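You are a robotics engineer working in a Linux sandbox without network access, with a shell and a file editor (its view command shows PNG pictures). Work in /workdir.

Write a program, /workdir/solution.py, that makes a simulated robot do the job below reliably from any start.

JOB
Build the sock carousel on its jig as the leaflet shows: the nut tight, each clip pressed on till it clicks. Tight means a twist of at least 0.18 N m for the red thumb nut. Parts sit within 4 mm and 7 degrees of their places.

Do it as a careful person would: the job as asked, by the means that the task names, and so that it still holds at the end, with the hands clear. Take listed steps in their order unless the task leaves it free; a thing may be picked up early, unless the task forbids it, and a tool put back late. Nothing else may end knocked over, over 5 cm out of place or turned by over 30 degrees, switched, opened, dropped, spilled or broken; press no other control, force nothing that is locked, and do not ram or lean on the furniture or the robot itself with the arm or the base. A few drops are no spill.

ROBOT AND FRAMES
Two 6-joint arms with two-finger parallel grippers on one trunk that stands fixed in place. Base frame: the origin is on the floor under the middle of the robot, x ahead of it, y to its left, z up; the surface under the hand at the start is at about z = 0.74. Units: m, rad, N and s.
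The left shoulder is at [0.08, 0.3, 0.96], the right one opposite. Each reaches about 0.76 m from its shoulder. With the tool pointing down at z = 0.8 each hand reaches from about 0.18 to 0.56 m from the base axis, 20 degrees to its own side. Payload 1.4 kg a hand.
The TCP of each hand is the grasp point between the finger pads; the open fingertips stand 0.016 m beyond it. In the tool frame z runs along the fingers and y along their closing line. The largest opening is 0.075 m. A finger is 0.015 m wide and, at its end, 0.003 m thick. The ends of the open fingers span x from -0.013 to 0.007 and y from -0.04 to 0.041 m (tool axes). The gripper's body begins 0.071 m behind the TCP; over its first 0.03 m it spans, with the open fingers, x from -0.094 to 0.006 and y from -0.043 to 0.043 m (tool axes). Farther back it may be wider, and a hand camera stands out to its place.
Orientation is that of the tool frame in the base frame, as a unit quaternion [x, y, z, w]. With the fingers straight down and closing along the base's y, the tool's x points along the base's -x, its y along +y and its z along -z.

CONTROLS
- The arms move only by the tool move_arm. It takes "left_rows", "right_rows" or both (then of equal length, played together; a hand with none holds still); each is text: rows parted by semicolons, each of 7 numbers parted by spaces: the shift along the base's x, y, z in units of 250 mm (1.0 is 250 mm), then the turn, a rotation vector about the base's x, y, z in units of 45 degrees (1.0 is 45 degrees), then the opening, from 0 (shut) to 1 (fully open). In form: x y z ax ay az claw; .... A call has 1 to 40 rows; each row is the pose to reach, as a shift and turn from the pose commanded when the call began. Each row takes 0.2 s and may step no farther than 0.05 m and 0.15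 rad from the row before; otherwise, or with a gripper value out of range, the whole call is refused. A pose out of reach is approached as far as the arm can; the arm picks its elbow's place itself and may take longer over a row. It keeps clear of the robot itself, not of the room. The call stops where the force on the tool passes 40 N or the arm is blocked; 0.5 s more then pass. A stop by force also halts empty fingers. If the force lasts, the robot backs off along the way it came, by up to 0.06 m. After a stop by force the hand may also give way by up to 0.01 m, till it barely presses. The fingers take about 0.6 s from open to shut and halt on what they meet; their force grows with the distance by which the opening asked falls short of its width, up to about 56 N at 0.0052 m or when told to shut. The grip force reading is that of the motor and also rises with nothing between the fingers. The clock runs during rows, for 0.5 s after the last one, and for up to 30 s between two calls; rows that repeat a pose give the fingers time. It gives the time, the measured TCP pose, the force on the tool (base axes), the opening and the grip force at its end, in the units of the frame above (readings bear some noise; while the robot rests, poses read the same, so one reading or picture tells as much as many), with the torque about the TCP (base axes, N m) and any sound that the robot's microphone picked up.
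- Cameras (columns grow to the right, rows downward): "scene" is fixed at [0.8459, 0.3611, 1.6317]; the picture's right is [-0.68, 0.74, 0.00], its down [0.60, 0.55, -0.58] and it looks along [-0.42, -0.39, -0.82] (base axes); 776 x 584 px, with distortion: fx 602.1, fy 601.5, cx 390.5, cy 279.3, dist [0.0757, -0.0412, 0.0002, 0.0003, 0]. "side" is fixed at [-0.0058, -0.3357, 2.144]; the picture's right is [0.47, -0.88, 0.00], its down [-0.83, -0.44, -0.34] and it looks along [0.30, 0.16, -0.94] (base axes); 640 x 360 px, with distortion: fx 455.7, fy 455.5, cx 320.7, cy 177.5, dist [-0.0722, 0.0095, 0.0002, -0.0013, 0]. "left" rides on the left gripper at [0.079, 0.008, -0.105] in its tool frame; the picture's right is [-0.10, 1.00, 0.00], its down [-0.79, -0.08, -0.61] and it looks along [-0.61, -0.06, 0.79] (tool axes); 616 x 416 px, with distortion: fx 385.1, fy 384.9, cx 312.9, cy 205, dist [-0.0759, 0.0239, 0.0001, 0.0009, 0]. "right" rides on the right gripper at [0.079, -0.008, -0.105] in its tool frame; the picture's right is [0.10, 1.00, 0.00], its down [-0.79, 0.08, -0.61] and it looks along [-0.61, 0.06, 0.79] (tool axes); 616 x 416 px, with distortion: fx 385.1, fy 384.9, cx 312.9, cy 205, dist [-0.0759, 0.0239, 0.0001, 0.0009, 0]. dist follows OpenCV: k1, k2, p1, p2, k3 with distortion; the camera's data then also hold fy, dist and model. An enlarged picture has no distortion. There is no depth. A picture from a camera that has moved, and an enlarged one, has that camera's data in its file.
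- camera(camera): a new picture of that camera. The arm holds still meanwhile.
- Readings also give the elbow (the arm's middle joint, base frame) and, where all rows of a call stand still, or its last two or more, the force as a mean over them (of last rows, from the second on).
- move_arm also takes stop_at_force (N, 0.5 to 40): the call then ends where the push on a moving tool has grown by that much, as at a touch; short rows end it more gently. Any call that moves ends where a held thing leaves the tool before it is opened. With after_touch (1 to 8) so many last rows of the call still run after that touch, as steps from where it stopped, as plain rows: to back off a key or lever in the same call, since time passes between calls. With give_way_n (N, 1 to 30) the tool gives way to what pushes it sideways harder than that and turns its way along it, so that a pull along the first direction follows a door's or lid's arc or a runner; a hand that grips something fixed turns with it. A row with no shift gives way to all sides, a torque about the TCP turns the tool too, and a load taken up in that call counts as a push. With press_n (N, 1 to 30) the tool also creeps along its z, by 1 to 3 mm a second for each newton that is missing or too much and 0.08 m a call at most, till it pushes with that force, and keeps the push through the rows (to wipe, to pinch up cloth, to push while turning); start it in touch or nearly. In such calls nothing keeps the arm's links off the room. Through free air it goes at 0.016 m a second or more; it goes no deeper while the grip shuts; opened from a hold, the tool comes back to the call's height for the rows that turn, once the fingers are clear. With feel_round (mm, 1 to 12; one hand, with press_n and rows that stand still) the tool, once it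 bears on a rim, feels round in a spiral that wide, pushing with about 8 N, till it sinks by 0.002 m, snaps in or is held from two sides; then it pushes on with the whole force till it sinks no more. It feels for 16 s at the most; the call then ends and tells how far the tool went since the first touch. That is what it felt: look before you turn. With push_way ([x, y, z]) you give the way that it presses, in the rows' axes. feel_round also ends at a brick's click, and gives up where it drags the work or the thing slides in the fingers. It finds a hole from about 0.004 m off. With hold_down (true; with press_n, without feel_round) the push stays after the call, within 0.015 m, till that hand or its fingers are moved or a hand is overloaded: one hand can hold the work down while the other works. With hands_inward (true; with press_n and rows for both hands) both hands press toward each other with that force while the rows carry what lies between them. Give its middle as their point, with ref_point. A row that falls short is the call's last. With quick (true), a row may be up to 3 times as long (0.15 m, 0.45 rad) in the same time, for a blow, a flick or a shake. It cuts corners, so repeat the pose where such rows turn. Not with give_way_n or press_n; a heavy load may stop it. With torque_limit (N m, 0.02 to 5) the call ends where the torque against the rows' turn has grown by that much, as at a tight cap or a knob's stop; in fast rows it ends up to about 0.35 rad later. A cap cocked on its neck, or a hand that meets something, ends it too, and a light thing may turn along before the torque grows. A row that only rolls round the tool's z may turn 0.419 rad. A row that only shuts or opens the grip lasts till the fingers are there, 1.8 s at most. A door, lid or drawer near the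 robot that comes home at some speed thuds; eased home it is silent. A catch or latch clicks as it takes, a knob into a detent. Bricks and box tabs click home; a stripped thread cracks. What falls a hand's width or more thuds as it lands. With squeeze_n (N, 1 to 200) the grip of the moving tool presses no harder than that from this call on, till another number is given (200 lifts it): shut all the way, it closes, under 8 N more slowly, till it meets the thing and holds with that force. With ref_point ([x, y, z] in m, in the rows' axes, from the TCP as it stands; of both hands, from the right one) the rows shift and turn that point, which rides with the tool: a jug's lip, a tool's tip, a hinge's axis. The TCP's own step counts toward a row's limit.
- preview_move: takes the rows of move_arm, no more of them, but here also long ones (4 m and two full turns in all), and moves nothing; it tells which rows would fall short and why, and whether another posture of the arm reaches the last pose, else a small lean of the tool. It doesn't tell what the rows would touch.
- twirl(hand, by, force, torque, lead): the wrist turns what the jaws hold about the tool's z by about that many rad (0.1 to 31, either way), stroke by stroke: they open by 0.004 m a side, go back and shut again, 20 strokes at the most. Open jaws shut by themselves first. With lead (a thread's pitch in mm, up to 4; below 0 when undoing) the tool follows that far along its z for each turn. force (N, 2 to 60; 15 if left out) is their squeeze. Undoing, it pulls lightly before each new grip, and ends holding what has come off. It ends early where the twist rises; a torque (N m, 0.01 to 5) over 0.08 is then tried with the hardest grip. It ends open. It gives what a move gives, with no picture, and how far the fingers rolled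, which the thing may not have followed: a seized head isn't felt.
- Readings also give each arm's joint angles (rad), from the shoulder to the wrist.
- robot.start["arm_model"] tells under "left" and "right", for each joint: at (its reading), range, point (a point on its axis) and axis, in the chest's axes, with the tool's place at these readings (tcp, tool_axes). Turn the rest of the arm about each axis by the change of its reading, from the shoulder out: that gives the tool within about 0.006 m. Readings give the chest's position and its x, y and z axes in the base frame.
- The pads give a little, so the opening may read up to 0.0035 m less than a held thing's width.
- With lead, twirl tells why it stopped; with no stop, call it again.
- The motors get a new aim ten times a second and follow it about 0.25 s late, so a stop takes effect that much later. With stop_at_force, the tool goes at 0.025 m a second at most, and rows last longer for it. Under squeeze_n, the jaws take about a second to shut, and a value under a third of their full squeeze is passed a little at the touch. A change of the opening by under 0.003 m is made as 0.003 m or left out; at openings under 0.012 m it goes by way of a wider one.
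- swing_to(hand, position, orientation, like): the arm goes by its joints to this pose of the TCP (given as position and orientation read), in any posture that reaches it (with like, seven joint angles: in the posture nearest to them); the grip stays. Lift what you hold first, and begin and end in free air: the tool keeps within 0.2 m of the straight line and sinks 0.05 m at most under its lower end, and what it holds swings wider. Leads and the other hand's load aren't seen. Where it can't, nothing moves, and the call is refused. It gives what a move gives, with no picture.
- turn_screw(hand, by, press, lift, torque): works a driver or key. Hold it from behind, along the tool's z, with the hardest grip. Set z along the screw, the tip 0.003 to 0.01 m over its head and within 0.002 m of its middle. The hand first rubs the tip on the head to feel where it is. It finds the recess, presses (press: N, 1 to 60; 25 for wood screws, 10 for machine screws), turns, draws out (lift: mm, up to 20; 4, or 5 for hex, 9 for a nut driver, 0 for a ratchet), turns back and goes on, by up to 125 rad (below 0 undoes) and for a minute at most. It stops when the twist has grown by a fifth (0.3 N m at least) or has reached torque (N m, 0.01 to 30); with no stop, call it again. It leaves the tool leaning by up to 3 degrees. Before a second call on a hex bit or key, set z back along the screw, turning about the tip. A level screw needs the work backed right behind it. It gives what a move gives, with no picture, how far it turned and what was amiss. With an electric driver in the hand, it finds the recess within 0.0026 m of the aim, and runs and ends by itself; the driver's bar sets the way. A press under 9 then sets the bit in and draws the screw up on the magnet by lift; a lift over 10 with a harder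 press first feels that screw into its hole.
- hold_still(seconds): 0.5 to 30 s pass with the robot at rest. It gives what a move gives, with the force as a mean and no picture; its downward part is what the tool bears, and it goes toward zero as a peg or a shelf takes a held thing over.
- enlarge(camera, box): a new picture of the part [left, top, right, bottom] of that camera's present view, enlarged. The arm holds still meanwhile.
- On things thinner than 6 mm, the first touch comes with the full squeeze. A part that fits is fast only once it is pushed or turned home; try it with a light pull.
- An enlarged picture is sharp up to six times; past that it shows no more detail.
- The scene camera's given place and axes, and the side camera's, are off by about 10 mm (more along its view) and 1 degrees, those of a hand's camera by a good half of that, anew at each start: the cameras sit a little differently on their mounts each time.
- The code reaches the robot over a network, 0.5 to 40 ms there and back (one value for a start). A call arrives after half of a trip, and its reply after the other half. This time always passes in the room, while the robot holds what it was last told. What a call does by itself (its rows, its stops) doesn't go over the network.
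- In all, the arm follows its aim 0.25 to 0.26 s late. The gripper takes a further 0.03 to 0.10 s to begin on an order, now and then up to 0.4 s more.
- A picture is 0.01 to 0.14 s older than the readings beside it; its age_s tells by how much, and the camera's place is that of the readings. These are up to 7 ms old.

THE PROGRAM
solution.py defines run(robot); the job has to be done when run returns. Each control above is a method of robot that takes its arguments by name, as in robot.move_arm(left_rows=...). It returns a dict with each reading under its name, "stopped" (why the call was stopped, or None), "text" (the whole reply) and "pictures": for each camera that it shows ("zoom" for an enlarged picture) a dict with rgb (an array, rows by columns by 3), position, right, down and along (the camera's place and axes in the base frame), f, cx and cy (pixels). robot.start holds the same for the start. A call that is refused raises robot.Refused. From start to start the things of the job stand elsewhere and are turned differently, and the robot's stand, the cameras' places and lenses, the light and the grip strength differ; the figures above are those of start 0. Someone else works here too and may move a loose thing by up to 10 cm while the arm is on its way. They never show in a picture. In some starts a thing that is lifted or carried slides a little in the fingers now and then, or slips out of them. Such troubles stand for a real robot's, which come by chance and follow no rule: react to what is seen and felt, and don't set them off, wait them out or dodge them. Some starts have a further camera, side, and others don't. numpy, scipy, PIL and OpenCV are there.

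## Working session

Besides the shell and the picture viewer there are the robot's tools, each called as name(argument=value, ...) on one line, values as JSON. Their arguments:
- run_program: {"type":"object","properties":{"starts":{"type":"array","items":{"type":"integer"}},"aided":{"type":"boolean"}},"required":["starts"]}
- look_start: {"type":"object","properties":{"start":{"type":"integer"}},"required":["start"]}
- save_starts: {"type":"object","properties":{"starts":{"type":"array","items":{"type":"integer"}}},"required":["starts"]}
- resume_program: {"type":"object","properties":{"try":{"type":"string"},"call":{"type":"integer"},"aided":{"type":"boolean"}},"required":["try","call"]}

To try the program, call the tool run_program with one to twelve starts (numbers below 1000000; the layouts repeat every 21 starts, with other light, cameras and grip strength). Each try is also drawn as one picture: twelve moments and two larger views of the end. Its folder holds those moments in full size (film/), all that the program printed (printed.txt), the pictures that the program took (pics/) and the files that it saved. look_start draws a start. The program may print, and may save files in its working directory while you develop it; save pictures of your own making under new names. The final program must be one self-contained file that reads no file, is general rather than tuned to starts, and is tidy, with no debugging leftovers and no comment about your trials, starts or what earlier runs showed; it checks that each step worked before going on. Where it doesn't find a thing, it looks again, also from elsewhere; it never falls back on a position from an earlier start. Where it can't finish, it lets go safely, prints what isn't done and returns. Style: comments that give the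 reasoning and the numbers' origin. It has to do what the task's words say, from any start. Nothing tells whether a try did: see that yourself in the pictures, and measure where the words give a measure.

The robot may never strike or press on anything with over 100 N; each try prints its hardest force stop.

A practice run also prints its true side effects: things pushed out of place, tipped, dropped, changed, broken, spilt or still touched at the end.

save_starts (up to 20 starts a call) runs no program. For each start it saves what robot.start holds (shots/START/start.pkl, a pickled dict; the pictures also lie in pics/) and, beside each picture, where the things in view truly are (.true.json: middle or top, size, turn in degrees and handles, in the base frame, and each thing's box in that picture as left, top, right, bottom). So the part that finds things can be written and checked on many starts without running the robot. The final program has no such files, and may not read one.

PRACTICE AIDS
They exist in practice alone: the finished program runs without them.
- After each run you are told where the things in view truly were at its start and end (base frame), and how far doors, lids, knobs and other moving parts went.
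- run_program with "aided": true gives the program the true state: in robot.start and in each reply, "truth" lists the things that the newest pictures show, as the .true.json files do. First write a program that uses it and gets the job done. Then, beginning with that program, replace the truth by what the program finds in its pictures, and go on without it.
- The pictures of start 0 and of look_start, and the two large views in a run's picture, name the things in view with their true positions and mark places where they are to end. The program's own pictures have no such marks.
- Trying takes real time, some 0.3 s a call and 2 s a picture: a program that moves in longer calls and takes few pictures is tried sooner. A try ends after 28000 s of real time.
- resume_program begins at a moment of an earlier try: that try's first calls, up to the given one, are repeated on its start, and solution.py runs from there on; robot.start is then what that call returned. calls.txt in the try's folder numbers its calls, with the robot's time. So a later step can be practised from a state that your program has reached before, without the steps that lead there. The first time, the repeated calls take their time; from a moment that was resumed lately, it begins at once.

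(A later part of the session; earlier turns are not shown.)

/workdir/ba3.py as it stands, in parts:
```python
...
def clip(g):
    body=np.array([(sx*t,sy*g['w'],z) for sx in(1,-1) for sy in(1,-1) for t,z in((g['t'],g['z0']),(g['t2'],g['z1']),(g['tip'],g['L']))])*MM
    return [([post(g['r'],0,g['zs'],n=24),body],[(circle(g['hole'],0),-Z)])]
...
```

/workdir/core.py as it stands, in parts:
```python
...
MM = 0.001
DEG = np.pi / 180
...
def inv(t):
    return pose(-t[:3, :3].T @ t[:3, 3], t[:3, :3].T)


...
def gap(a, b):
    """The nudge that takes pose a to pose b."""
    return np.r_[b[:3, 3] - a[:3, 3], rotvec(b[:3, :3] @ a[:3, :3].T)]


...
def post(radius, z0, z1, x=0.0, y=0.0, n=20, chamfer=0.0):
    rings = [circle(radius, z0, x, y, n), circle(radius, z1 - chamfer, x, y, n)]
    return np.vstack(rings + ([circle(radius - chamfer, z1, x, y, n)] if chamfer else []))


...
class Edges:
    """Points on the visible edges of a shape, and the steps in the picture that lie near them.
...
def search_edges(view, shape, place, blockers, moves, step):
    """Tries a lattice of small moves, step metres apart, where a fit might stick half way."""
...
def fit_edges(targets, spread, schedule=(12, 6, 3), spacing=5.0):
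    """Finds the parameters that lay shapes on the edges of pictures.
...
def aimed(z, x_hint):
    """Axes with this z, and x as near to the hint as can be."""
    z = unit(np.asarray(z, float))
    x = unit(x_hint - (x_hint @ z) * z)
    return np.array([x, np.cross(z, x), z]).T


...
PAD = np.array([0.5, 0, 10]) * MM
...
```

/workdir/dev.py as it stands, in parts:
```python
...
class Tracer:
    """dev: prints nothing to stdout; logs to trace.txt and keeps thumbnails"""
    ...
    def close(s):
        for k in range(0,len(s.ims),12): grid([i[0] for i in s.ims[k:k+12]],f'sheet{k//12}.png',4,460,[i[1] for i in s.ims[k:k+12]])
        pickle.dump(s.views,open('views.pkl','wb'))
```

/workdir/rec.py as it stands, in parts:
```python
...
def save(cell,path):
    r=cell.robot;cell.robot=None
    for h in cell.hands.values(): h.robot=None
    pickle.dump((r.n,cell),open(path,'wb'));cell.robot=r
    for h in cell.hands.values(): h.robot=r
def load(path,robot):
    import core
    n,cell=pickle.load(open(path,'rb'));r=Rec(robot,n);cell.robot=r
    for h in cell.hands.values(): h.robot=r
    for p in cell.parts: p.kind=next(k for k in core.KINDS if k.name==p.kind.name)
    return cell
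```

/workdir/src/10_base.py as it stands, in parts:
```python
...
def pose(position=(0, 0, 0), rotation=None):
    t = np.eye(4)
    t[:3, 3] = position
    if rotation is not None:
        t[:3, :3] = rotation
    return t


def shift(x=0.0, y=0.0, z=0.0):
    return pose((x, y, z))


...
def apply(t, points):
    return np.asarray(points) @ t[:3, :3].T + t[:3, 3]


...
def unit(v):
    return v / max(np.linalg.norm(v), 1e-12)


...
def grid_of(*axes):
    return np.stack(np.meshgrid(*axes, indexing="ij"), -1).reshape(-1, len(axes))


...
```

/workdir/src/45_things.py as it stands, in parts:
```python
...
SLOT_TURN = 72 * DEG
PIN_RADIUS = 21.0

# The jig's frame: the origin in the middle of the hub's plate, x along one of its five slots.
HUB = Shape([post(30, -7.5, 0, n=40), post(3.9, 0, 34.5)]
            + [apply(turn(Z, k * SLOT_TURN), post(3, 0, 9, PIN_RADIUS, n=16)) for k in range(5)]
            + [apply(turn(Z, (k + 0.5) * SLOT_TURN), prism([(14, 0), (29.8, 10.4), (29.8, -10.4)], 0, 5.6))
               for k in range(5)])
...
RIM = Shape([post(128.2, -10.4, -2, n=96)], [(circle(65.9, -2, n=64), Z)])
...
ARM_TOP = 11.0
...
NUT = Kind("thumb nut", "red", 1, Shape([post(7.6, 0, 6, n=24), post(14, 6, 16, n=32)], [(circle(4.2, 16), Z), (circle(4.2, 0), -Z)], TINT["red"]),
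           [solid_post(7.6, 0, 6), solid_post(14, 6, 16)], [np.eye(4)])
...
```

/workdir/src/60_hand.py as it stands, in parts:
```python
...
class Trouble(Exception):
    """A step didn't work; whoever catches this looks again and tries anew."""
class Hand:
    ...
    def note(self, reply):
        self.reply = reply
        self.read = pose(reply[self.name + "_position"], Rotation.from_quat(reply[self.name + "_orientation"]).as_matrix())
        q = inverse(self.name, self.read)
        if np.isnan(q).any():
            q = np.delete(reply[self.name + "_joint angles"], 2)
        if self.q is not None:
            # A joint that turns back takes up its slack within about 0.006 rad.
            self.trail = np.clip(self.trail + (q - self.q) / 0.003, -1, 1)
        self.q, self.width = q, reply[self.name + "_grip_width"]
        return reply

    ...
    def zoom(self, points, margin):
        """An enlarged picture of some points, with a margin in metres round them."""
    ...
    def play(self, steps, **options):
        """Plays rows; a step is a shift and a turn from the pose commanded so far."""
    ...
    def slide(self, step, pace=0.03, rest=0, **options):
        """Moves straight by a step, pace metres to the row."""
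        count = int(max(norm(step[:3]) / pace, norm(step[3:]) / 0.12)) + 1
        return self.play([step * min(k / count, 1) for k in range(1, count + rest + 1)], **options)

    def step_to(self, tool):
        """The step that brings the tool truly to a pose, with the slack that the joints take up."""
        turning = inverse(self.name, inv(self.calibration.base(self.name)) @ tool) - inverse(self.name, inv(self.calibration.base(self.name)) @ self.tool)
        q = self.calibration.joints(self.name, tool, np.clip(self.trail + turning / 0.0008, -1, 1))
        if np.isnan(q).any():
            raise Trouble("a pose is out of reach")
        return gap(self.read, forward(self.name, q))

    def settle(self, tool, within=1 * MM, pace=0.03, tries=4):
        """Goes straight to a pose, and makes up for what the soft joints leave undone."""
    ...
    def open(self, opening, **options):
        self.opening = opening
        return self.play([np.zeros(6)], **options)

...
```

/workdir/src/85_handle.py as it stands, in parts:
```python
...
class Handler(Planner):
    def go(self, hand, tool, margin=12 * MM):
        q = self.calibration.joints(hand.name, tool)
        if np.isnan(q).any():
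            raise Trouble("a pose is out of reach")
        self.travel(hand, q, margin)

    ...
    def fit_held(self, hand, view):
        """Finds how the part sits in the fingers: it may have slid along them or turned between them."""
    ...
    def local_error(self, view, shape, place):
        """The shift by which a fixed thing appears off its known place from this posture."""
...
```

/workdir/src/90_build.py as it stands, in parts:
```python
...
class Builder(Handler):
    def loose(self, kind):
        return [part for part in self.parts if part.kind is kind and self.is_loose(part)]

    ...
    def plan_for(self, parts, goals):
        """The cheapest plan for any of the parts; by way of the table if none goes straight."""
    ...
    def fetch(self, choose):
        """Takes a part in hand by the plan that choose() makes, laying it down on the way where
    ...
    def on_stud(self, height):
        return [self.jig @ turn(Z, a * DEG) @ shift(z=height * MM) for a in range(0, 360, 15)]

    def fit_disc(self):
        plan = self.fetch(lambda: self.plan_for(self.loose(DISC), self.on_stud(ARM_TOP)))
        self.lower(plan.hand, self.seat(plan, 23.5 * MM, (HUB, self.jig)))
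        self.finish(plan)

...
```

```bash
cd /workdir && cat src/85_handle.py src/90_build.py; echo ------; cat solution.py; echo -----; cat runs/006_start2/solution.py; echo ----; cat dev.py rec.py build.py det.py
```

```text
# ---------------------------------------------------------------- taking and putting

class Handler(Planner):

    def go(self, hand, tool, margin=12 * MM):
        q = self.calibration.joints(hand.name, tool)
        if np.isnan(q).any():
            raise Trouble("a pose is out of reach")
        self.travel(hand, q, margin)

    def pin_down(self, hand, part):
        """Finds a part's place exactly, and which way round it lies, in an enlarged picture."""
        kind = part.kind
        view = hand.zoom(apply(part.place, kind.shape.corners), 8 * MM)
        scale = view.f / norm(part.middle - view.pose[:3, 3])
        schedule = [max(3, int(mm * MM * scale)) for mm in (3, 2, 1, 0.6)]
        turns = [np.eye(4)]
        if kind is ARM:
            turns.append(turn(Z, np.pi))
        if kind in CLIPS:
            turns.append(turn(Z, np.pi / 2))
            if not kind.stands(part.place):
                turns += [turn(X if abs(part.place[2, 0]) > 0.7 else Y, np.pi) @ t for t in turns]
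        fits = []
        for t in turns:
            guess = part.place @ pose(kind.middle) @ t @ pose(-kind.middle)
            fits.append(self.fit_part([view], kind, guess, self.resting_spread(kind, guess, 3), schedule, [part]))
        part.place, score = max(fits, key=lambda fit: fit[1])
        self.trace("pin", view, [(kind.shape, part.place)], np.round([f[1] for f in fits], 2))
        return score

    def take(self, plan):
        """Looks at the part from close by, and takes it as planned. Tells whether it lay as
        expected; if not, the list of parts has been brought up to date."""
        hand, part, grasp = plan.hand, plan.part, plan.grasp
        hand.opening = plan.opening
        self.go(hand, backed(plan.place @ grasp.tool, HOVER))
        self.observe(hand.look(), [part.kind])
        if part not in self.parts:
            return False
        self.pin_down(hand, part)
        if part.kind.round:
            part.place = pose(part.place[:3, 3], plan.place[:3, :3])
        tool = part.place @ grasp.tool
        change = gap(plan.place @ grasp.tool, tool)
        if norm(change[:3]) > 15 * MM or norm(change[3:]) > 10 * DEG:
            return False
        hand.settle(backed(tool, 14 * MM), 3 * MM, tries=1)
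        miss = hand.settle(tool, 1.5 * MM, 8 * MM, tries=2)
        hand.open(0)
        self.trace("take", None, miss / MM, hand.width, hand.reply[hand.name + "_gripper_force"], hand.reply[hand.name + "_wrist_force"])
        if not grasp.width - 5 * MM < hand.width < grasp.width + 2.5 * MM:
            hand.open(plan.opening)
            hand.slide(hand.step_to(backed(tool, HOVER)))
            raise Trouble("the fingers didn't close on the " + part.kind.name)
        # The closing fingers square the part between them; only its place along them is open.
        off = inv(hand.tool) @ tool
        hand.held, hand.grip = part, shift(x=off[0, 3], z=off[2, 3]) @ turn(Y, rotvec(off)[1]) @ inv(grasp.tool)
        hand.slide(np.r_[plan.out, 0, 0, 0], 0.015)
        return True

    def fit_held(self, hand, view):
        """Finds how the part sits in the fingers: it may have slid along them or turned between them."""
        kind, own = hand.held.kind, inv(self.calibration.mount(hand.name))
        schedule = [max(3, int(mm * MM * view.f / 0.14)) for mm in (2, 1, 0.6)]
        blockers = [(hand_shape(view.opening), own, 0.8 * MM)]
        slides = grid_of(np.arange(-9, 10) * MM, [0], np.arange(-6, 9) * MM, [0], np.array([-3, 0, 3]) * DEG, [0])

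        def moved(grip, x):
            return pose(PAD) @ twist(x) @ pose(-PAD) @ grip

        def fit(grip):
            x, _, (score,) = fit_edges([(view, kind.shape, lambda x: own @ moved(grip, x), blockers)],
                                       [2 * MM, 0.7 * MM, 1.5 * MM, 1.5 * DEG, 3 * DEG, 1.5 * DEG], schedule, 4.0)
            return score, moved(grip, x)

        score, grip = fit(hand.grip)
        for angle in (0, 9, -9, 18, -18, 27, -27):
            if angle and score > 0.5:
                break
            turned = moved(hand.grip, np.r_[0, 0, 0, Y * angle * DEG])
            other = fit(moved(turned, search_edges(view, kind.shape, lambda x: own @ moved(turned, x), blockers, slides, MM)[0]))
            if other[0] > score + 0.06:
                score, grip = other
        self.trace("held", view, [(kind.shape, view.pose @ own @ grip)], round(score, 2), gap(hand.grip, grip) / ([MM] * 3 + [DEG] * 3))
        hand.grip = grip
        return score

    def local_error(self, view, shape, place):
        """The shift by which a fixed thing appears off its known place from this posture."""
        eye = inv(view.pose)
        blockers = self.blockers(view, [p for p in self.parts if p.place is place])
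        steps = np.arange(-4, 4.1, 0.5) * MM
        start, _ = search_edges(view, shape, lambda x: eye @ pose(x) @ place, blockers, grid_of(steps, steps, [0]), 0.5 * MM)
        x, _, (score,) = fit_edges([(view, shape, lambda x: eye @ pose(start + x) @ place, blockers)], [1.5 * MM, 1.5 * MM, 0.5 * MM], (6, 4), 4.0)
        self.trace("target", view, [(shape, pose(start + x) @ place)], round(score, 2), (start + x) / MM)
        return start + x if score > 0.25 else np.zeros(3)

    def aim(self, plan, entry, landmark):
        """Brings the held part's hole just over its pin, whose top is entry above the part's goal.
        landmark is the shape and place of what bears the pin. Returns the goal as seen from there."""
        hand = plan.hand
        hand.settle(shift(z=entry + 7 * MM) @ plan.goal @ inv(hand.grip), 2.5 * MM, 0.01, 2)
        view = hand.zoom(np.array([plan.goal[:3, 3], apply(hand.tool, PAD)]), 25 * MM)
        self.fit_held(hand, view)
        goal = pose(self.local_error(view, *landmark)) @ plan.goal
        hand.settle(shift(z=entry + 3 * MM) @ goal @ inv(hand.grip), 1.2 * MM, 0.01, 2)
        return goal

    def tap_on(self, hand, goal, entry, sink):
        """Taps the part on the pin till it sinks. Each move ends about 1 mm off at random, and a part
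        that is pressed on the pin's top sticks there; so it is lifted between taps, and each tap
        goes where the hole is likeliest after the misses so far. Tells whether it sank."""
        spots = grid_of(*[np.arange(-4, 4.1, 0.25) * MM] * 2)
        belief = np.exp(-(spots ** 2).sum(axis=1) / (2 * (1.2 * MM) ** 2))
        up = 0.0
        for _ in range(12):
            here = gap(goal, hand.tool @ hand.grip)
            chance = cv2.GaussianBlur(belief.reshape(33, 33), (0, 0), 3)
            aside = np.r_[spots[chance.argmax()] - here[:2], 0, 0, 0, 0]
            # The arm gives about 1 mm for each newton: a tap aims 6 mm too deep.
            down = np.r_[0, 0, 0 if up else entry - 6 * MM - here[2], 0, 0, 0]
            rise = np.r_[0, 0, up, 0, 0, 0]
            hand.play([rise, rise + aside, aside + down, aside + down][0 if up else 1:])
            up = 10 * MM
            here = gap(goal, hand.tool @ hand.grip)
            self.trace("tap", None, here[:2] / MM, (here[2] - entry) / MM, hand.reply[hand.name + "_wrist_force"])
            if here[2] < entry - sink:
                return True
            belief *= 1 - 0.7 * np.exp(-((spots - here[:2]) ** 2).sum(axis=1) / (2 * (0.7 * MM) ** 2))
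        hand.slide(np.r_[0, 0, 14 * MM, 0, 0, 0])
        return False

    def lower(self, hand, goal):
        """Slides a part down its pin till it rests, and takes the push off again."""
        for _ in range(3):
            height = gap(goal, hand.tool @ hand.grip)[2]
            hand.slide(np.r_[0, 0, -height - 5 * MM, 0, 0, 0], 6 * MM, rest=1)
            left = gap(goal, hand.tool @ hand.grip)
            self.trace("lower", None, left / ([MM] * 3 + [DEG] * 3), hand.reply[hand.name + "_wrist_force"])
            if left[2] < 1.5 * MM:
                return True
        return False

    def seat(self, plan, entry, landmark):
        hand = plan.hand
        self.go(hand, shift(z=entry + 16 * MM) @ plan.goal @ inv(hand.grip))
        for attempt in range(3):
            goal = self.aim(plan, entry, landmark)
            if self.tap_on(hand, goal, entry, 2.5 * MM):
                return goal
        raise Trouble("the " + plan.part.kind.name + " doesn't go on")

    def set_down(self, plan):
        """Puts the held part down on a level top, with a light touch."""
        hand = plan.hand
        self.go(hand, shift(z=20 * MM) @ plan.goal @ inv(hand.grip))
        self.fit_held(hand, hand.zoom(apply(hand.tool @ hand.grip, plan.part.kind.shape.corners), 8 * MM))
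        hand.settle(shift(z=5 * MM) @ plan.goal @ inv(hand.grip), 2 * MM, 0.01, 2)
        hand.slide(np.r_[0, 0, -gap(plan.goal, hand.tool @ hand.grip)[2] - 4 * MM, 0, 0, 0], 4 * MM, rest=1)
        self.trace("set", None, gap(plan.goal, hand.tool @ hand.grip) / ([MM] * 3 + [DEG] * 3), hand.reply[hand.name + "_wrist_force"])
        self.let_go(plan)
        plan.part.place = plan.goal

    def let_go(self, plan):
        hand, part = plan.hand, plan.part
        part.place = hand.tool @ hand.grip
        hand.open(plan.release)
        hand.held = None
        hand.slide(hand.step_to(backed(hand.tool, HOVER)), 0.015)


# ---------------------------------------------------------------- building the carousel

class Builder(Handler):

    def loose(self, kind):
        return [part for part in self.parts if part.kind is kind and self.is_loose(part)]

    def fitted(self, kind):
        return [part for part in self.parts if part.kind is kind and part.fitted]

    def vacant(self, kind, places):
        return [place for place in places if all(norm(part.place[:3, 3] - place[:3, 3]) > 8 * MM for part in self.fitted(kind))]

    def plan_for(self, parts, goals):
        """The cheapest plan for any of the parts; by way of the table if none goes straight."""
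        plans = [self.plan(part, part.place, goals) for part in parts]
        if not any(plans):
            plans = [self.plan_via(part, part.place, self.table_stops(part), goals) for part in parts]
        if not any(plans):
            raise Trouble(f"no {parts[0].kind.name} can be reached")
        return min(filter(None, plans), key=lambda plan: plan.cost)

    def fetch(self, choose):
        """Takes a part in hand by the plan that choose() makes, laying it down on the way where
        the plan says so. Returns the plan that ends at its goal."""
        for _ in range(8):
            plan = choose()
            self.trace("plan", None, plan.part.kind.name, plan.final, plan.cost, plan.hand.name, round(plan.grasp.lean / DEG), plan.grasp.tool[:3, 3] / MM, plan.grasp.tool[:3, 0], plan.opening, plan.goal[:3, 3] / MM)
            if self.take(plan):
                if plan.final:
                    return plan
                self.set_down(plan)
        raise Trouble("a part couldn't be fetched")

    def choose_arm(self):
        """The wrist can't turn every arm to every slot, so all are matched before one is taken."""
        arms = self.loose(ARM)
        slots = self.vacant(ARM, [self.jig @ turn(Z, k * SLOT_TURN) @ shift(PIN_RADIUS * MM) for k in range(5)])
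        plans = [[self.plan(arm, arm.place, [slot]) for slot in slots] for arm in arms]
        costs = np.array([[plan.cost if plan else 9.0 for plan in row] for row in plans])
        i, j = min(zip(*linear_sum_assignment(costs)), key=lambda pair: costs[pair])
        return plans[i][j] or self.plan_for(arms, slots)

    def finish(self, plan):
        self.let_go(plan)
        plan.part.fitted, plan.part.place = True, plan.goal
        self.trace("after", plan.hand.look(), [(plan.part.kind.shape, plan.goal)])

    def fit_arm(self):
        plan = self.fetch(self.choose_arm)
        self.lower(plan.hand, self.seat(plan, 9 * MM, (HUB, self.jig)))
        self.finish(plan)

    def on_stud(self, height):
        return [self.jig @ turn(Z, a * DEG) @ shift(z=height * MM) for a in range(0, 360, 15)]

    def fit_disc(self):
        plan = self.fetch(lambda: self.plan_for(self.loose(DISC), self.on_stud(ARM_TOP)))
        self.lower(plan.hand, self.seat(plan, 23.5 * MM, (HUB, self.jig)))
        self.finish(plan)

    def rim_stops(self):
        """Places on the jig's rim, between the arms, where a clip can be stood up."""
        return np.array([self.jig @ turn(Z, (k + 0.5) * SLOT_TURN + aside * DEG) @ shift(r * MM) @ turn(Z, yaw * DEG)
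                         for k in range(5) for r, aside in ((112, -10), (112, 10), (88, 0)) for yaw in range(0, 360, 15)])
------
import sys,os,time,pickle
os.environ['OMP_NUM_THREADS']='1'
sys.path.insert(0,'/workdir')
from dev import *
import rec
cv2.setNumThreads(1)
def run(robot):
    c=rec.load('/workdir/s2.pkl',robot);c.__class__=Builder;r=c.robot;tr=Tracer();Handler.trace=lambda s,*a:tr(s,*a)
    try:
      for k in range(5): c.fit_arm()
      rec.save(c,'arms.pkl')
      c.fit_disc()
      rec.save(c,'disc.pkl')
      pl=c.fetch(lambda:c.plan_for(c.loose(NUT),c.on_stud(34.5)))
      c.go(pl.hand,shift(z=.016)@pl.goal@inv(pl.hand.grip));pl.goal=c.aim(pl,0,(HUB,c.jig))
      c.cur=pl;rec.save(c,'nut.pkl')
    finally:
        tr.close();pickle.dump(r.log,open('log.pkl','wb'))
-----
import sys,os,time,pickle
os.environ['OMP_NUM_THREADS']='1'
sys.path.insert(0,'/workdir')
from dev import *
import rec
cv2.setNumThreads(1)
VS=[]
def dv(self,view,seen,own):
    VS.append(('cal',rec.slim(view),self.last_scores))
Cell.debug_view=dv
def run(robot):
    t=time.time();r=rec.Rec(robot);c=Cell(r)
    try:
        c.locate_jig()
        for h in sorted(c.hands.values(),key=lambda h:norm(arm_base(h.name)-c.jig[:3,3])):
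            c.calibrate(h);c.travel(h,c.PARKED)
        print('cal',r.n,round(time.time()-t),round(time.process_time()),len(VS),c.jig[:2,3],np.round(np.min([v[2] for v in VS],0),2))
        for v in c.fixed_views(): c.sight_jig(v);VS.append(('fix',rec.slim(v),c.last_scores))
        spots=c.work_area();a=apply(inv(c.leaflet),spots);spots=spots[(np.linalg.norm((spots-c.jig[:3,3])[:,:2],axis=1)<.6)&(a[:,0]>-.55)&(a[:,0]<.1)]
        todo=np.ones(len(spots),bool)
        for h in c.hands.values():
            vs=c.overlooks(h,spots[spots[:,1]*SIDE[h.name]>-.1]);h.opening=0
            mine=spots[:,1]*SIDE[h.name]>-.1
            for k in range(7):
                v=max(vs,key=lambda v:(v.shown&todo[mine]).sum()*(1-.1*np.abs(v.q-h.q).max()))
                if (v.shown&todo[mine]).sum()<6: break
                c.travel(h,v.q,.03);w=h.look();todo[np.flatnonzero(mine)[v.shown]]=False;VS.append(('sur',rec.slim(w),0))
            c.travel(h,c.PARKED)
        print('survey',r.n,round(time.time()-t),len(VS),todo.mean().round(2))
        rec.save(c,'state.pkl')
    finally:
        pickle.dump((VS,r.log),open('log.pkl','wb'))
----
from core import *
import pickle
from PIL import Image
np.set_printoptions(precision=3,suppress=True,linewidth=170)
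def draw(view,items,scale=1,box=None):
    im=cv2.resize(view.rgb,None,fx=scale,fy=scale,interpolation=cv2.INTER_CUBIC)
    for it in items:
        shape,seen=it[:2];bl=it[2] if len(it)>2 else ();col=it[3] if len(it)>3 else (255,0,255)
        e=Edges(view,shape,seen,bl,spacing=4/scale)
        for u in (e.uv+.5)*scale-.5: cv2.circle(im,(int(round(u[0]*16)),int(round(u[1]*16))),10,col,-1,cv2.LINE_AA,4)
    if box is not None: im=im[int(box[1]*scale):int(box[3]*scale),int(box[0]*scale):int(box[2]*scale)]
    return im
def grid(ims,out,cols=3,w=None,labels=None):
    if w: ims=[cv2.resize(i,(w,int(i.shape[0]*w/i.shape[1])),interpolation=cv2.INTER_AREA if w<i.shape[1] else cv2.INTER_CUBIC) for i in ims]
    H=max(i.shape[0] for i in ims);W=max(i.shape[1] for i in ims);rows=-(-len(ims)//cols)
    M=np.zeros((rows*H,cols*W,3),np.uint8)
    for k,i in enumerate(ims):
        y,x=k//cols*H,k%cols*W;M[y:y+i.shape[0],x:x+i.shape[1]]=i
        cv2.putText(M,str(labels[k] if labels else k),(x+4,y+16),0,.5,(255,255,0),1,cv2.LINE_AA)
    Image.fromarray(M).save(out)
def loadpic(path):
    import json
    d=json.load(open(path+'.json'));d['rgb']=np.array(Image.open(path+'.png').convert('RGB'));return d
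def tcp(r,h): return pose(r[h+'_position'],Rotation.from_quat(r[h+'_orientation']).as_matrix())
def ba(items,make,G,free,iters=4,reach=4,prior=(.004,.004,.01,.06,.06,.06),gsig=2.):
    """items: list of dict(views=[(view,Tcam_from_group,blockers)],S=pose); make(g)->list of shapes' (pieces,marks)"""
    G=dict(G)
    for it in range(iters):
        defs=make(G);shapes=[Shape(*d) for d in defs]
        def corners(g): return [np.vstack(list(d[0])+[m[0] for m in d[1]]) for d in make(g)]
        c0=corners(G);dc=[[(b-a)/1e-3 for a,b in zip(c0,corners({**G,k:G[k]+1e-3}))] for k in free]
        H=np.eye(len(free))/gsig**2;b=np.zeros(len(free));back=[];sc=[]
        for item in items:
            S=item['S'];A=[];B=[];r=[];w=[]
            for v,T,bl in item['views']:
                for si,sh in enumerate(shapes):
                    e=Edges(v,sh,T@S,bl,3.)
                    if len(e)<8: continue
                    e.search(reach+1);miss,ww=e.match(T@S,max(.8,reach/3));o=e.offsets(T@S)
                    A.append(np.array([e.offsets(T@nudge(S,s))-o for s in np.eye(6)*1e-6]).T*1e6)
                    p0=e.points;cols=[]
                    for d in dc:
                        dd=d[si][sh.edges[e.edge]];e.points=p0+1e-2*(dd[:,0]*(1-e.share[:,None])+dd[:,1]*e.share[:,None]);cols.append((e.offsets(T@S)-o)*100)
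                    B.append(np.array(cols).T);r.append(miss);w.append(ww)
            A,B,r,w=np.vstack(A),np.vstack(B),np.concatenate(r),np.concatenate(w);item['score']=w.mean();sc.append(w.mean())
            Hi=np.linalg.inv(A.T@(A*w[:,None])+np.diag(np.array(item.get('prior',prior))**-2.));AB=A.T@(B*w[:,None]);ar=A.T@(r*w)
            H+=B.T@(B*w[:,None])-AB.T@Hi@AB;b+=B.T@(r*w)-AB.T@Hi@ar;back.append((Hi,AB,ar))
        d=np.linalg.solve(H,b)
        for k,x in zip(free,d): G[k]+=x
        for item,(Hi,AB,ar) in zip(items,back): item['S']=nudge(item['S'],Hi@(ar-AB@d))
    print('score',np.round(np.mean(sc),3),{k:round(float(v),2) for k,v in G.items()})
    return G
def full(v):
    r,g,b=np.log(cv2.GaussianBlur(v.rgb.astype(np.float32),(0,0),0.8)+12).transpose(2,0,1)
    v.tones=np.dstack([(r+g+b)/3,1.2*(r-g),0.9*(r+g)/2-0.9*b]);v.known_slopes={};return v
class Tracer:
    """dev: prints nothing to stdout; logs to trace.txt and keeps thumbnails"""
    def __init__(s): s.ims=[];s.views=[];s.f=open('trace.txt','w')
    def __call__(s,cell,tag,view,*a):
        n=getattr(cell.robot,'n',0)
        if view is not None:
            things,a=a[0],a[1:]
            im=draw(view,[(sh,inv(view.pose)@p) for sh,p in things]);s.ims.append((im,f'{n} {tag}'))
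            import rec;s.views.append((n,tag,rec.slim(view),[p for sh,p in things],{h.name:(h.grip,h.held and h.held.kind.name) for h in cell.hands.values()}))
        print(n,tag,*[np.round(x,2) if isinstance(x,np.ndarray) else round(x,4) if isinstance(x,float) else x for x in a],file=s.f,flush=True)
    def close(s):
        for k in range(0,len(s.ims),12): grid([i[0] for i in s.ims[k:k+12]],f'sheet{k//12}.png',4,460,[i[1] for i in s.ims[k:k+12]])
        pickle.dump(s.views,open('views.pkl','wb'))
# dev only: records calls, lets a state be saved and resumed
import pickle,time,numpy as np,copy
class Rec:
    def __init__(s,robot,n=0): s.r=robot;s.n=n;s.log=[];s.start=robot.start;s.Refused=robot.Refused;s.t0=time.time()
    def __getattr__(s,name):
        if name.startswith('__') or name in('r','n','log'): raise AttributeError(name)
        f=getattr(s.r,name)
        def g(**kw):
            out=f(**kw);s.n+=1
            s.log.append((s.n,name,kw,{k:v for k,v in out.items() if k!='pictures'}));return out
        return g
def slim(v):
    v=copy.copy(v);v.tones=None;v.known_slopes={};return v
def save(cell,path):
    r=cell.robot;cell.robot=None
    for h in cell.hands.values(): h.robot=None
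    pickle.dump((r.n,cell),open(path,'wb'));cell.robot=r
    for h in cell.hands.values(): h.robot=r
def load(path,robot):
    import core
    n,cell=pickle.load(open(path,'rb'));r=Rec(robot,n);cell.robot=r
    for h in cell.hands.values(): h.robot=r
    for p in cell.parts: p.kind=next(k for k in core.KINDS if k.name==p.kind.name)
    return cell
import glob,sys
src=''.join(open(f).read() for f in sorted(glob.glob('/workdir/src/[0-9]*.py')))
open('/workdir/core.py','w').write(src)
from dev import *
import time,sys
T=pickle.load(open('alltruth.pkl','rb'))
def compare(c,s):
    out=[];used=[]
    for t in T[s]:
        k={'car':ARM,'cla':DISC,'red':NUT,'yel':YELLOW,'blu':BLUE}[t['name'][:3]];P=[p for p in c.parts if p.kind is k]
        p=min(P,key=lambda p:norm(p.middle-t['centre']),default=None)
        if p is None or norm(p.middle-t['centre'])>.02: out.append(f"MISSING {t['name'][:3]} {t['centre']}");continue
        used.append(p);d=(p.middle-t['centre'])*1e3;o=f"{t['name'][0]}({d[0]:.0f},{d[1]:.0f},{d[2]:.0f})"
        if not k.round: o+=f"{wrap(c.lengthwise(p)-t['yaw']*DEG)/DEG:.0f}"
        if k in CLIPS: o+=f"/{np.degrees(np.arccos(p.place[2,2])):.0f}{'s' if abs(p.place[2,1])>.7 else ''}:{t['tilt']}"
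        out.append(o)
    print(s,*out,'EXTRA',[(p.kind.name,p.middle.round(2)) for p in c.parts if p not in used])
if __name__=='__main__':
  ims=[]
  for s in(1,2,3,13,18):
    VS,log=pickle.load(open(f'runs/006_start{s}/log.pkl','rb'));c=pickle.load(open(f'runs/006_start{s}/state.pkl','rb'))[1];c.__class__=Finder
    for t,v,_ in VS: full(v).pose=c.calibration.camera(v)
    c.board,sb=find_board([v for t,v,_ in VS if t!='cal'],c.jig[:3,3]);c.table=pose((*c.jig[:2,3],TABLE),c.board[:3,:3])
    def dbg(view,kind,fits,shown,colour,twin):
        if kind is DISC or not(twin or shown<.55) and (colour<.55 or fits[0][1]<.25):
            u=view.project(apply(fits[0][0],kind.middle));u=np.clip(u,50,view.size-51);im=draw(view,[(kind.shape,inv(view.pose)@fits[0][0])],2,[*(u-50),*(u+50)])
            ims.append((im,f'{s} {fits[0][1]:.2f} c{colour:.2f} s{shown:.1f}'))
    c.debug_fit=dbg;t0=time.time()
    for t,v,_ in VS:
        if t!='fix': c.observe(v)
    print(time.time()-t0,len(VS));compare(c,s)
  grid([i[0] for i in ims[:50]],'v/a.png',10,None,[i[1] for i in ims])
```

```bash
cd /workdir && ls runs/013_start2 && cat runs/013_start2/trace.txt && sed -n 1,200p runs/013_start2/printed.txt | cut -c1-220 | head -50
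```

```text
calls.txt
film
film.png
log.pkl
pics
printed.txt
sheet0.png
sheet1.png
solution.py
trace.txt
views.pkl
76 plan arm True 0.0 left 0 [22.52 -0.   16.93] [-1. -0.  0.] 0.0298 [369.66  30.24 820.  ]
79 pin [0.79 0.67]
83 take [-1.42  1.52 -0.1  -1.88 -1.09  1.93] 0.0129 59.1 [0.0, 0.1, 1.4]
89 held 0.61 [ 1.26  0.54 -1.18 -0.24 -1.39  0.04]
89 target 0.47 [-0.28 -0.83  0.33]
92 tap [ 0.24 -1.37] -3.8236 [0.2, 0.4, 0.4]
93 lower [-0.01 -1.35  2.1   0.07 -0.12  0.07] [-0.8, 0.5, 5.9]
94 lower [ 0.11 -1.    1.7   0.03 -0.31  0.05] [2.9, -4.0, 7.8]
95 lower [ 0.05 -0.81  1.35 -0.15 -0.57  0.17] [1.0, -2.3, 8.3]
98 after
98 plan arm True 0.0526 left 24 [26.53  0.03 17.41] [-0.91  0.    0.41] 0.0298 [346.2   37.93 820.  ]
101 pin [0.81 0.61]
105 take [ 1.02  0.51  0.38  4.6  -3.06  0.61] 0.0129 58.7 [-0.3, 0.9, 1.2]
110 held 0.65 [-0.84  0.42  0.37  0.14 -1.94  0.39]
110 target 0.38 [-0.28 -0.49  0.63]
113 tap [-0.5  -1.04] -3.6726 [0.1, -0.5, 0.4]
114 lower [-0.3  -1.46  2.73 -0.45 -0.18  0.05] [-1.4, 0.1, 4.9]
115 lower [ 0.26 -2.03  1.63 -0.53 -0.32  0.02] [-0.9, 0.2, 7.5]
116 lower [ 0.96 -2.07 -0.09 -0.56 -0.57 -0.07] [-3.7, 2.1, 11.1]
119 after
119 plan arm True 0.6 left 0 [21.48  0.   16.8 ] [ 1. -0.  0.] 0.0298 [346.26  62.61 820.  ]
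123 pin [0.79 0.61]
127 take [-1.51 -0.22  0.88 -0.79  4.87 -3.74] 0.0132 58.9 [0.0, 0.8, 0.3]
131 held 0.72 [-0.72  0.71  1.31 -0.91  1.01 -0.29]
131 target 0.0 [ 2.  -3.5  0. ]
134 tap [-0.49 -0.07] -0.0668 [1.5, -2.3, 3.3]
135 tap [ 0.38 -0.06] -0.1857 [0.5, -0.7, 3.3]
136 tap [-0.5   1.55] -0.2726 [1.6, -1.6, 4.8]
137 tap [0.87 0.73] -0.1806 [-0.9, 1.8, 1.1]
138 tap [ 2.43 -0.81] -1.6058 [0.9, 0.4, 0.4]
139 tap [-0.73  0.08] -5.0278 [0.4, -0.1, 0.5]
140 lower [-0.28 -0.66  2.37 -0.58 -0.42  0.1 ] [2.0, 0.1, 2.7]
141 lower [-0.78 -0.44  0.99 -0.58 -0.42  0.1 ] [0.5, 0.6, 5.7]
144 after
144 plan arm True 0.7817 left -42 [28.32 -0.04 17.1 ] [ 0.74  0.   -0.67] 0.0298 [369.76  70.18 820.  ]
147 pin [0.72 0.59]
150 take [-1.14  0.38 -0.48  4.04  1.38  6.74] 0.0129 58.7 [-0.7, 0.5, 0.1]
154 held 0.44 [-0.71  0.69 -1.27 -0.95 -0.15  0.45]
154 target 0.47 [-0.26  1.84  0.  ]
157 tap [2.06 0.04] 0.858 [1.0, -0.3, 3.4]
158 tap [ 1.18 -1.75] 0.6632 [1.0, 0.6, 4.3]
159 tap [-2.68 -1.41] 0.6555 [3.6, -0.1, 3.9]
160 tap [-1.57 -0.19] 0.4906 [-1.0, 0.0, 2.5]
161 tap [ 0.09 -0.17] 1.0859 [0.9, -1.3, 2.8]
162 tap [-0.99  0.75] 0.95 [-0.2, 0.0, 3.8]
163 tap [1.06 0.16] 0.9938 [-0.5, 0.3, 1.2]
164 tap [0.54 0.28] 1.0521 [0.2, -0.4, 2.5]
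165 tap [0.39 0.35] 1.179 [1.9, 0.9, 5.1]
166 tap [ 0.52 -1.11] 0.7071 [1.8, 0.4, 3.5]
167 tap [-1.   -2.49] -1.3021 [1.2, 0.3, 0.6]
168 tap [-1.25 -1.7 ] -1.7426 [0.3, -0.7, 1.4]
172 held 0.51 [-0.71 -0.15  0.93  0.2   0.16  0.37]
172 target 0.43 [0.13 1.88 0.46]
175 tap [ 1.52 -1.16] 0.282 [0.8, 1.0, 2.2]
176 tap [-0.81 -0.92] 0.2006 [-0.1, 0.2, 3.5]
177 tap [ 0.23 -0.83] 0.1696 [0.5, 1.1, 2.4]
178 tap [ 0.1  -0.41] 0.2336 [2.0, 0.6, 2.8]
179 tap [-1.91  1.33] 0.1864 [0.8, 0.1, 3.2]
180 tap [0.96 0.39] 0.1844 [0.3, -0.1, 2.2]
181 tap [-1.38  2.1 ] 0.3518 [1.4, 0.9, 2.2]
182 tap [2.35 0.93] 0.1425 [-0.3, -0.2, 0.7]
183 tap [0.14 1.86] 0.2066 [0.7, 0.8, 3.0]
184 tap [0.69 1.67] 0.199 [0.7, 0.2, 2.6]
185 tap [-2.58  0.63] 0.0735 [1.7, 0.5, 3.2]
186 tap [ 0.24 -0.51] 0.0761 [-0.7, 1.1, 2.5]
189 held 0.52 [-0.05 -0.08  0.08  0.29 -0.04 -0.13]
189 target 0.44 [-0.03  1.65  0.43]
192 tap [0.67 0.82] 0.2384 [0.8, 1.0, 2.8]
193 tap [ 2.28 -0.3 ] 0.386 [0.3, -0.3, 0.8]
194 tap [-0.62 -0.61] 0.7075 [1.2, 1.0, 1.5]
195 tap [-0.01 -0.63] 0.1825 [-0.9, 0.3, 2.5]
196 tap [-1.06 -0.34] 0.1846 [1.4, 0.3, 3.0]
197 tap [-2.07 -0.04] 0.2173 [0.6, -0.8, 2.4]
198 tap [0.06 1.23] 0.1689 [0.0, -0.7, 1.1]
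199 tap [1.41 0.84] 0.3974 [-0.9, 0.0, 1.0]
200 tap [ 2.4  -0.06] 0.1614 [1.5, -0.3, 2.8]
201 tap [ 0.23 -1.27] 0.277 [2.3, 1.0, 3.2]
202 tap [-1.59 -0.44] 0.2371 [0.6, 0.2, 2.4]
203 tap [-3.15  0.28] 0.1286 [0.3, -0.1, 4.3]
Traceback (most recent call last):
  File "solution.py", line 10, in run
    for k in range(5): c.fit_arm()
                       ~~~~~~~~~^^
  File "/workdir/core.py", line 1865, in fit_arm
    self.lower(plan.hand, self.seat(plan, 9 * MM, (HUB, self.jig)))
                          ~~~~~~~~~^^^^^^^^^^^^^^^^^^^^^^^^^^^^^^^
  File "/workdir/core.py", line 1794, in seat
    raise Trouble("the " + plan.part.kind.name + " doesn't go on")
core.Trouble: the arm doesn't go on
```

View /workdir/runs/013_start2/sheet0.png

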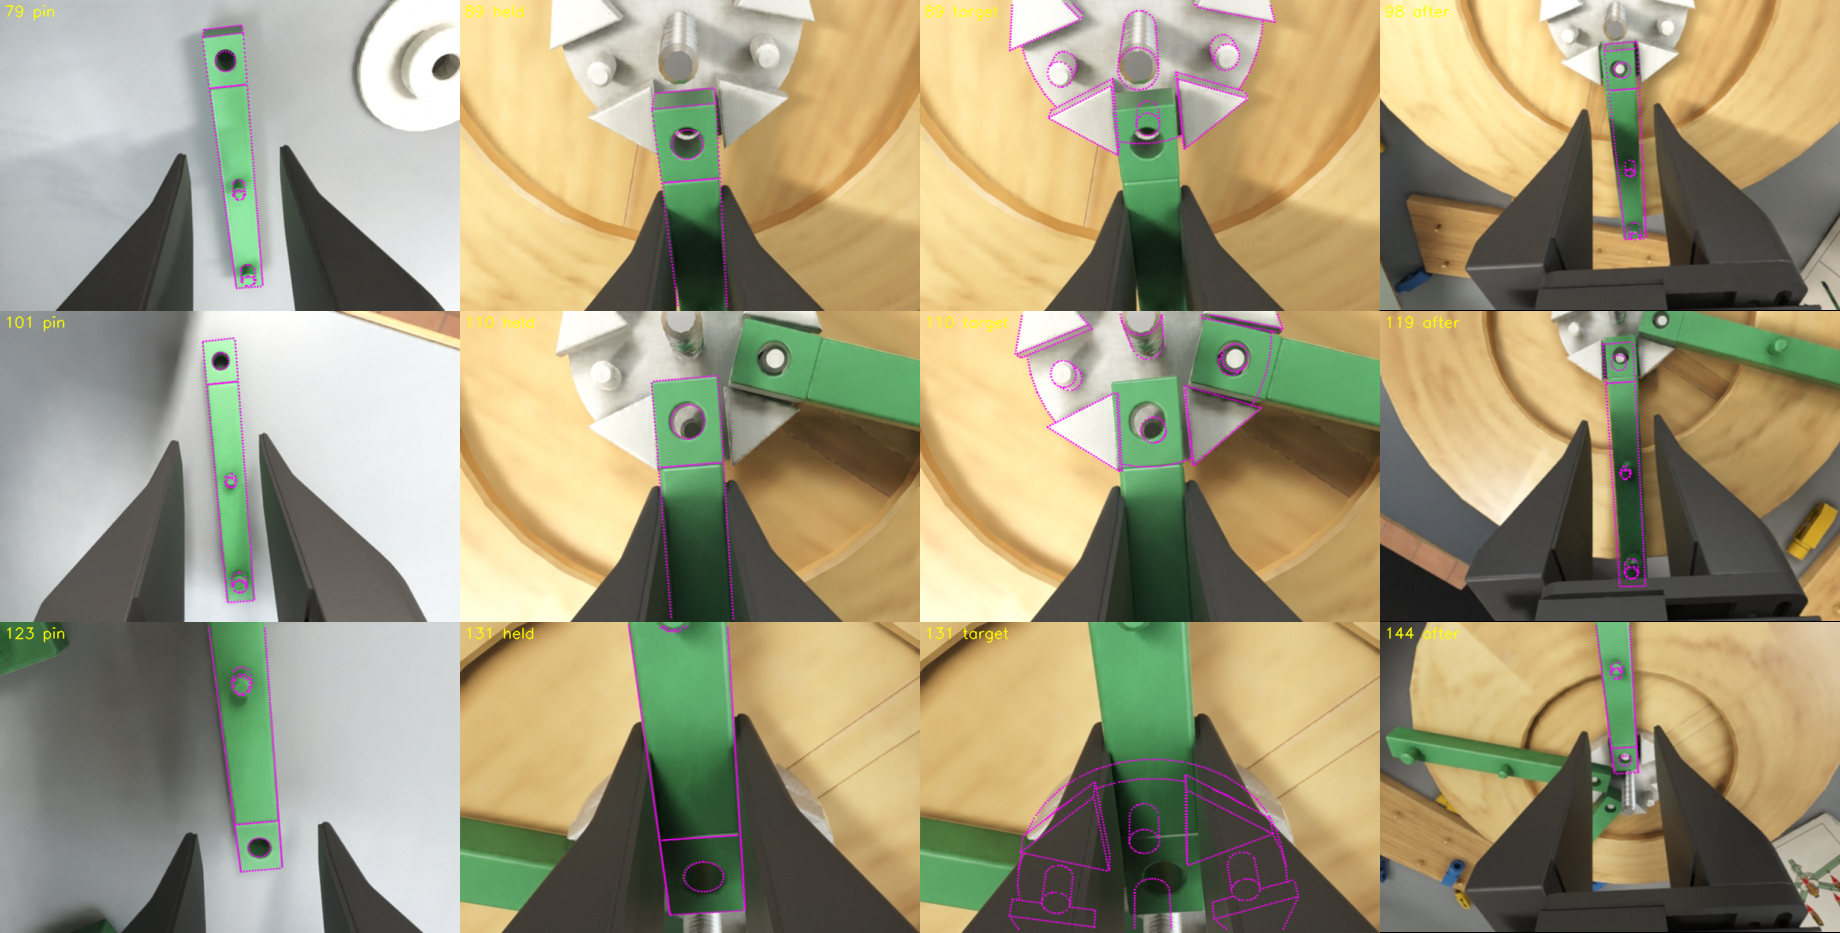

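```bash
cd /workdir && python - <<'EOF'
import re
p='src/45_things.py';s=open(p).read()
s=s.replace("""PIN_RADIUS = 21.0
""","""PIN_RADIUS, PIN_TOP, STUD_TOP = 21.0, 9.0, 33.0
""")
s=s.replace("post(30, -7.5, 0, n=40), post(3.9, 0, 34.5)]","post(30, -7.5, 0, n=40), post(3.9, 0, STUD_TOP, chamfer=1)]")
s=s.replace("post(3, 0, 9, PIN_RADIUS, n=16)","post(3, 0, PIN_TOP, PIN_RADIUS, n=16)")
open(p,'w').write(s)

p='src/85_handle.py';s=open(p).read()
a=s.index("    def local_error");b=s.index("    def set_down")
new='''    def local_error(self, view, point, landmarks):
        """The shift, across the line of sight to a point, by which the fixed things round it appear
        off their known places from this posture, and whether they were seen."""
        eye, across = inv(view.pose), aimed(point - view.pose[:3, 3], X + Y + Z)[:, :2]
        blockers = [self.blockers(view, [p for p in self.parts if p.place is place]) for _, place in landmarks]

        def targets(start):
            return [(view, shape, lambda x, place=place: eye @ pose(across @ (start + x)) @ place, blocked)
                    for (shape, place), blocked in zip(landmarks, blockers)]

        steps = np.arange(-4, 4.1, 0.5) * MM
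        counts = np.array([len(Edges(view, shape, place(np.zeros(2)), blocked)) for _, shape, place, blocked in targets(0)])
        start, _ = search_edges(*targets(0)[int(np.argmax(counts > 0.3 * counts.max()))], grid_of(steps, steps), 0.5 * MM)
        x, covariance, scores = fit_edges(targets(start), [1.5 * MM] * 2, (6, 4), 4.0)
        seen = counts @ scores > 0.25 * counts.sum() and np.trace(covariance) < (0.2 * MM) ** 2
        self.trace("target", view, [(shape, pose(across @ (start + x)) @ place) for shape, place in landmarks], np.round(scores, 2), counts, across @ (start + x) / MM, seen)
        return across @ (start + x) * seen, seen

    def aim(self, plan, entry, landmarks):
        """Brings the held part's hole a little over its pin, whose top is entry above the part's goal.
        Returns the goal as seen from there, and the covariance of what the picture leaves open."""
        hand = plan.hand
        hand.settle(shift(z=entry + 16 * MM) @ plan.goal @ inv(hand.grip), 3 * MM, 0.01, 1)
        hand.slide(hand.step_to(shift(z=entry + 7 * MM) @ plan.goal @ inv(hand.grip)), 5 * MM)
        top = plan.goal[:3, 3] + entry * Z
        view = hand.zoom(np.array([top, apply(hand.tool, PAD)]), 25 * MM)
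        self.fit_held(hand, view)
        error, seen = self.local_error(view, top, landmarks)
        ray = unit(top - view.pose[:3, 3])
        return pose(error) @ plan.goal, ((0.7 if seen else 1.5) * MM) ** 2 * np.eye(3) + (1.6 * MM) ** 2 * np.outer(ray, ray)

    def tap_on(self, hand, goal, doubt, entry, sink, misses, count=12):
        """Taps the part on the pin till it sinks. Each move ends about 1 mm off at random, and a part
        that is pressed on the pin's top sticks there; so it is lifted between taps, and each tap
        goes where the hole is likeliest after the misses so far. Tells whether it sank."""
        spots = grid_of(*[np.arange(-5, 5.1, 0.25) * MM] * 2)
        top = shift(z=entry) @ goal
        here, idle = gap(top, hand.tool @ hand.grip), hand.force[2]
        # heading_for is where the command so far would bring the part in free air.
        heading_for, depth, rise, levels = here[:3].copy(), 6 * MM, 0.0, []
        for _ in range(count):
            # The height at which it touches settles what the picture left open along its line of sight.
            gain = doubt[:2, 2] / (doubt[2, 2] + (0.6 * MM) ** 2) * bool(levels)
            level = np.median(levels) if levels else 0.0
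            off = spots - gain * level
            far = np.einsum("ij,jk,ik->i", off, np.linalg.inv(doubt[:2, :2] - np.outer(gain, doubt[:2, 2])), off)
            belief = (1 + far / 4) ** -3
            for miss in misses:
                belief *= 1 - 0.8 * np.exp(-((spots - miss + goal[:2, 3]) ** 2).sum(axis=1) / (2 * (0.6 * MM) ** 2))
            spot = spots[cv2.GaussianBlur(belief.reshape(41, 41), (0, 0), 3).argmax()]
            step = np.r_[np.r_[spot, level - depth] - heading_for, 0, 0, 0]
            lifted = np.r_[0, 0, rise, 0, 0, 0]
            hand.play([lifted, lifted + step * [1, 1, 0, 0, 0, 0], step, step][0 if rise else 1:])
            heading_for += step[:3]
            here, push = gap(top, hand.tool @ hand.grip), hand.force[2] - idle
            self.trace("tap", None, spot / MM, here[:2] / MM, here[2] / MM, push)
            if -sink < here[2] - level < -0.8 * MM or (here[2] > level - sink and push < 1):
                hand.slide(np.r_[0, 0, -3 * MM, 0, 0, 0], rest=1)
                heading_for[2] -= 3 * MM
                here = gap(top, hand.tool @ hand.grip)
                self.trace("more", None, here[:2] / MM, here[2] / MM, hand.force[2] - idle)
            if here[2] < level - sink:
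                return True
            levels.append(here[2])
            misses.append(goal[:2, 3] + here[:2])
            heading_for[:2] += 0.4 * (here[:2] - heading_for[:2])
            # The arm gives about 1 mm for each newton, and a tap is to push with about 4 N.
            depth = np.clip(depth + 0.3 * (4 - push) * MM, 4 * MM, 9 * MM)
            rise = level + 5 * MM - heading_for[2]
        hand.slide(np.r_[0, 0, rise + 10 * MM, 0, 0, 0])
        return False

    def lower(self, hand, goal):
        """Slides a part down its pin till it rests."""
        for _ in range(3):
            height = gap(goal, hand.tool @ hand.grip)[2]
            hand.slide(np.r_[0, 0, -height - 4 * MM, 0, 0, 0], 6 * MM, rest=1)
            left = gap(goal, hand.tool @ hand.grip)
            self.trace("lower", None, left / ([MM] * 3 + [DEG] * 3), hand.force)
            if left[2] < 2.8 * MM:
                return True
        return False

    def seat(self, plan, entry, landmarks, sink=2.5 * MM):
        hand, misses = plan.hand, []
        self.go(hand, shift(z=entry + 16 * MM) @ plan.goal @ inv(hand.grip))
        for attempt in range(3):
            goal, doubt = self.aim(plan, entry, landmarks)
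            if self.tap_on(hand, goal, doubt, entry, sink, misses):
                return goal
        raise Trouble("the " + plan.part.kind.name + " doesn't go on")

'''
s=s[:a]+new+s[b:]
open(p,'w').write(s)

p='src/60_hand.py';s=open(p).read()
s=s.replace('''        self.q, self.width = q, reply[self.name + "_grip_width"]
''','''        self.q, self.width, self.force = q, reply[self.name + "_grip_width"], np.array(reply[self.name + "_wrist_force"])
''')
open(p,'w').write(s)

p='src/90_build.py';s=open(p).read()
s=s.replace('''    def fit_arm(self):
        plan = self.fetch(self.choose_arm)
        self.lower(plan.hand, self.seat(plan, 9 * MM, (HUB, self.jig)))''','''    def landmarks(self):
        return [(HUB, self.jig), (RIM, self.jig)] + [(part.kind.shape, part.place) for part in self.parts if part.fitted]

    def fit_arm(self):
        plan = self.fetch(self.choose_arm)
        self.lower(plan.hand, self.seat(plan, PIN_TOP * MM, self.landmarks()))''')
s=s.replace("self.seat(plan, 23.5 * MM, (HUB, self.jig))","self.seat(plan, (STUD_TOP - ARM_TOP) * MM, self.landmarks())")
open(p,'w').write(s)
EOF
python build.py
cat > solution.py <<'EOF'
import sys,os,time,pickle
os.environ['OMP_NUM_THREADS']='1'
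sys.path.insert(0,'/workdir')
from dev import *
import rec
cv2.setNumThreads(1)
def run(robot):
    c=rec.load('/workdir/s2.pkl',robot);c.__class__=Builder;r=c.robot;tr=Tracer();Handler.trace=lambda s,*a:tr(s,*a)
    for h in c.hands.values(): h.force=np.zeros(3)
    try:
      for k in range(5): c.fit_arm()
      rec.save(c,'arms.pkl')
      c.fit_disc()
      rec.save(c,'disc.pkl')
      pl=c.fetch(lambda:c.plan_for(c.loose(NUT),c.on_stud(STUD_TOP)))
      c.go(pl.hand,shift(z=.016)@pl.goal@inv(pl.hand.grip));pl.goal,c.doubt=c.aim(pl,0,c.landmarks())
      c.cur=pl;rec.save(c,'nut.pkl')
    finally:
        tr.close();pickle.dump(r.log,open('log.pkl','wb'))
EOF
python -c "import core"
```

```text
(no output)
```

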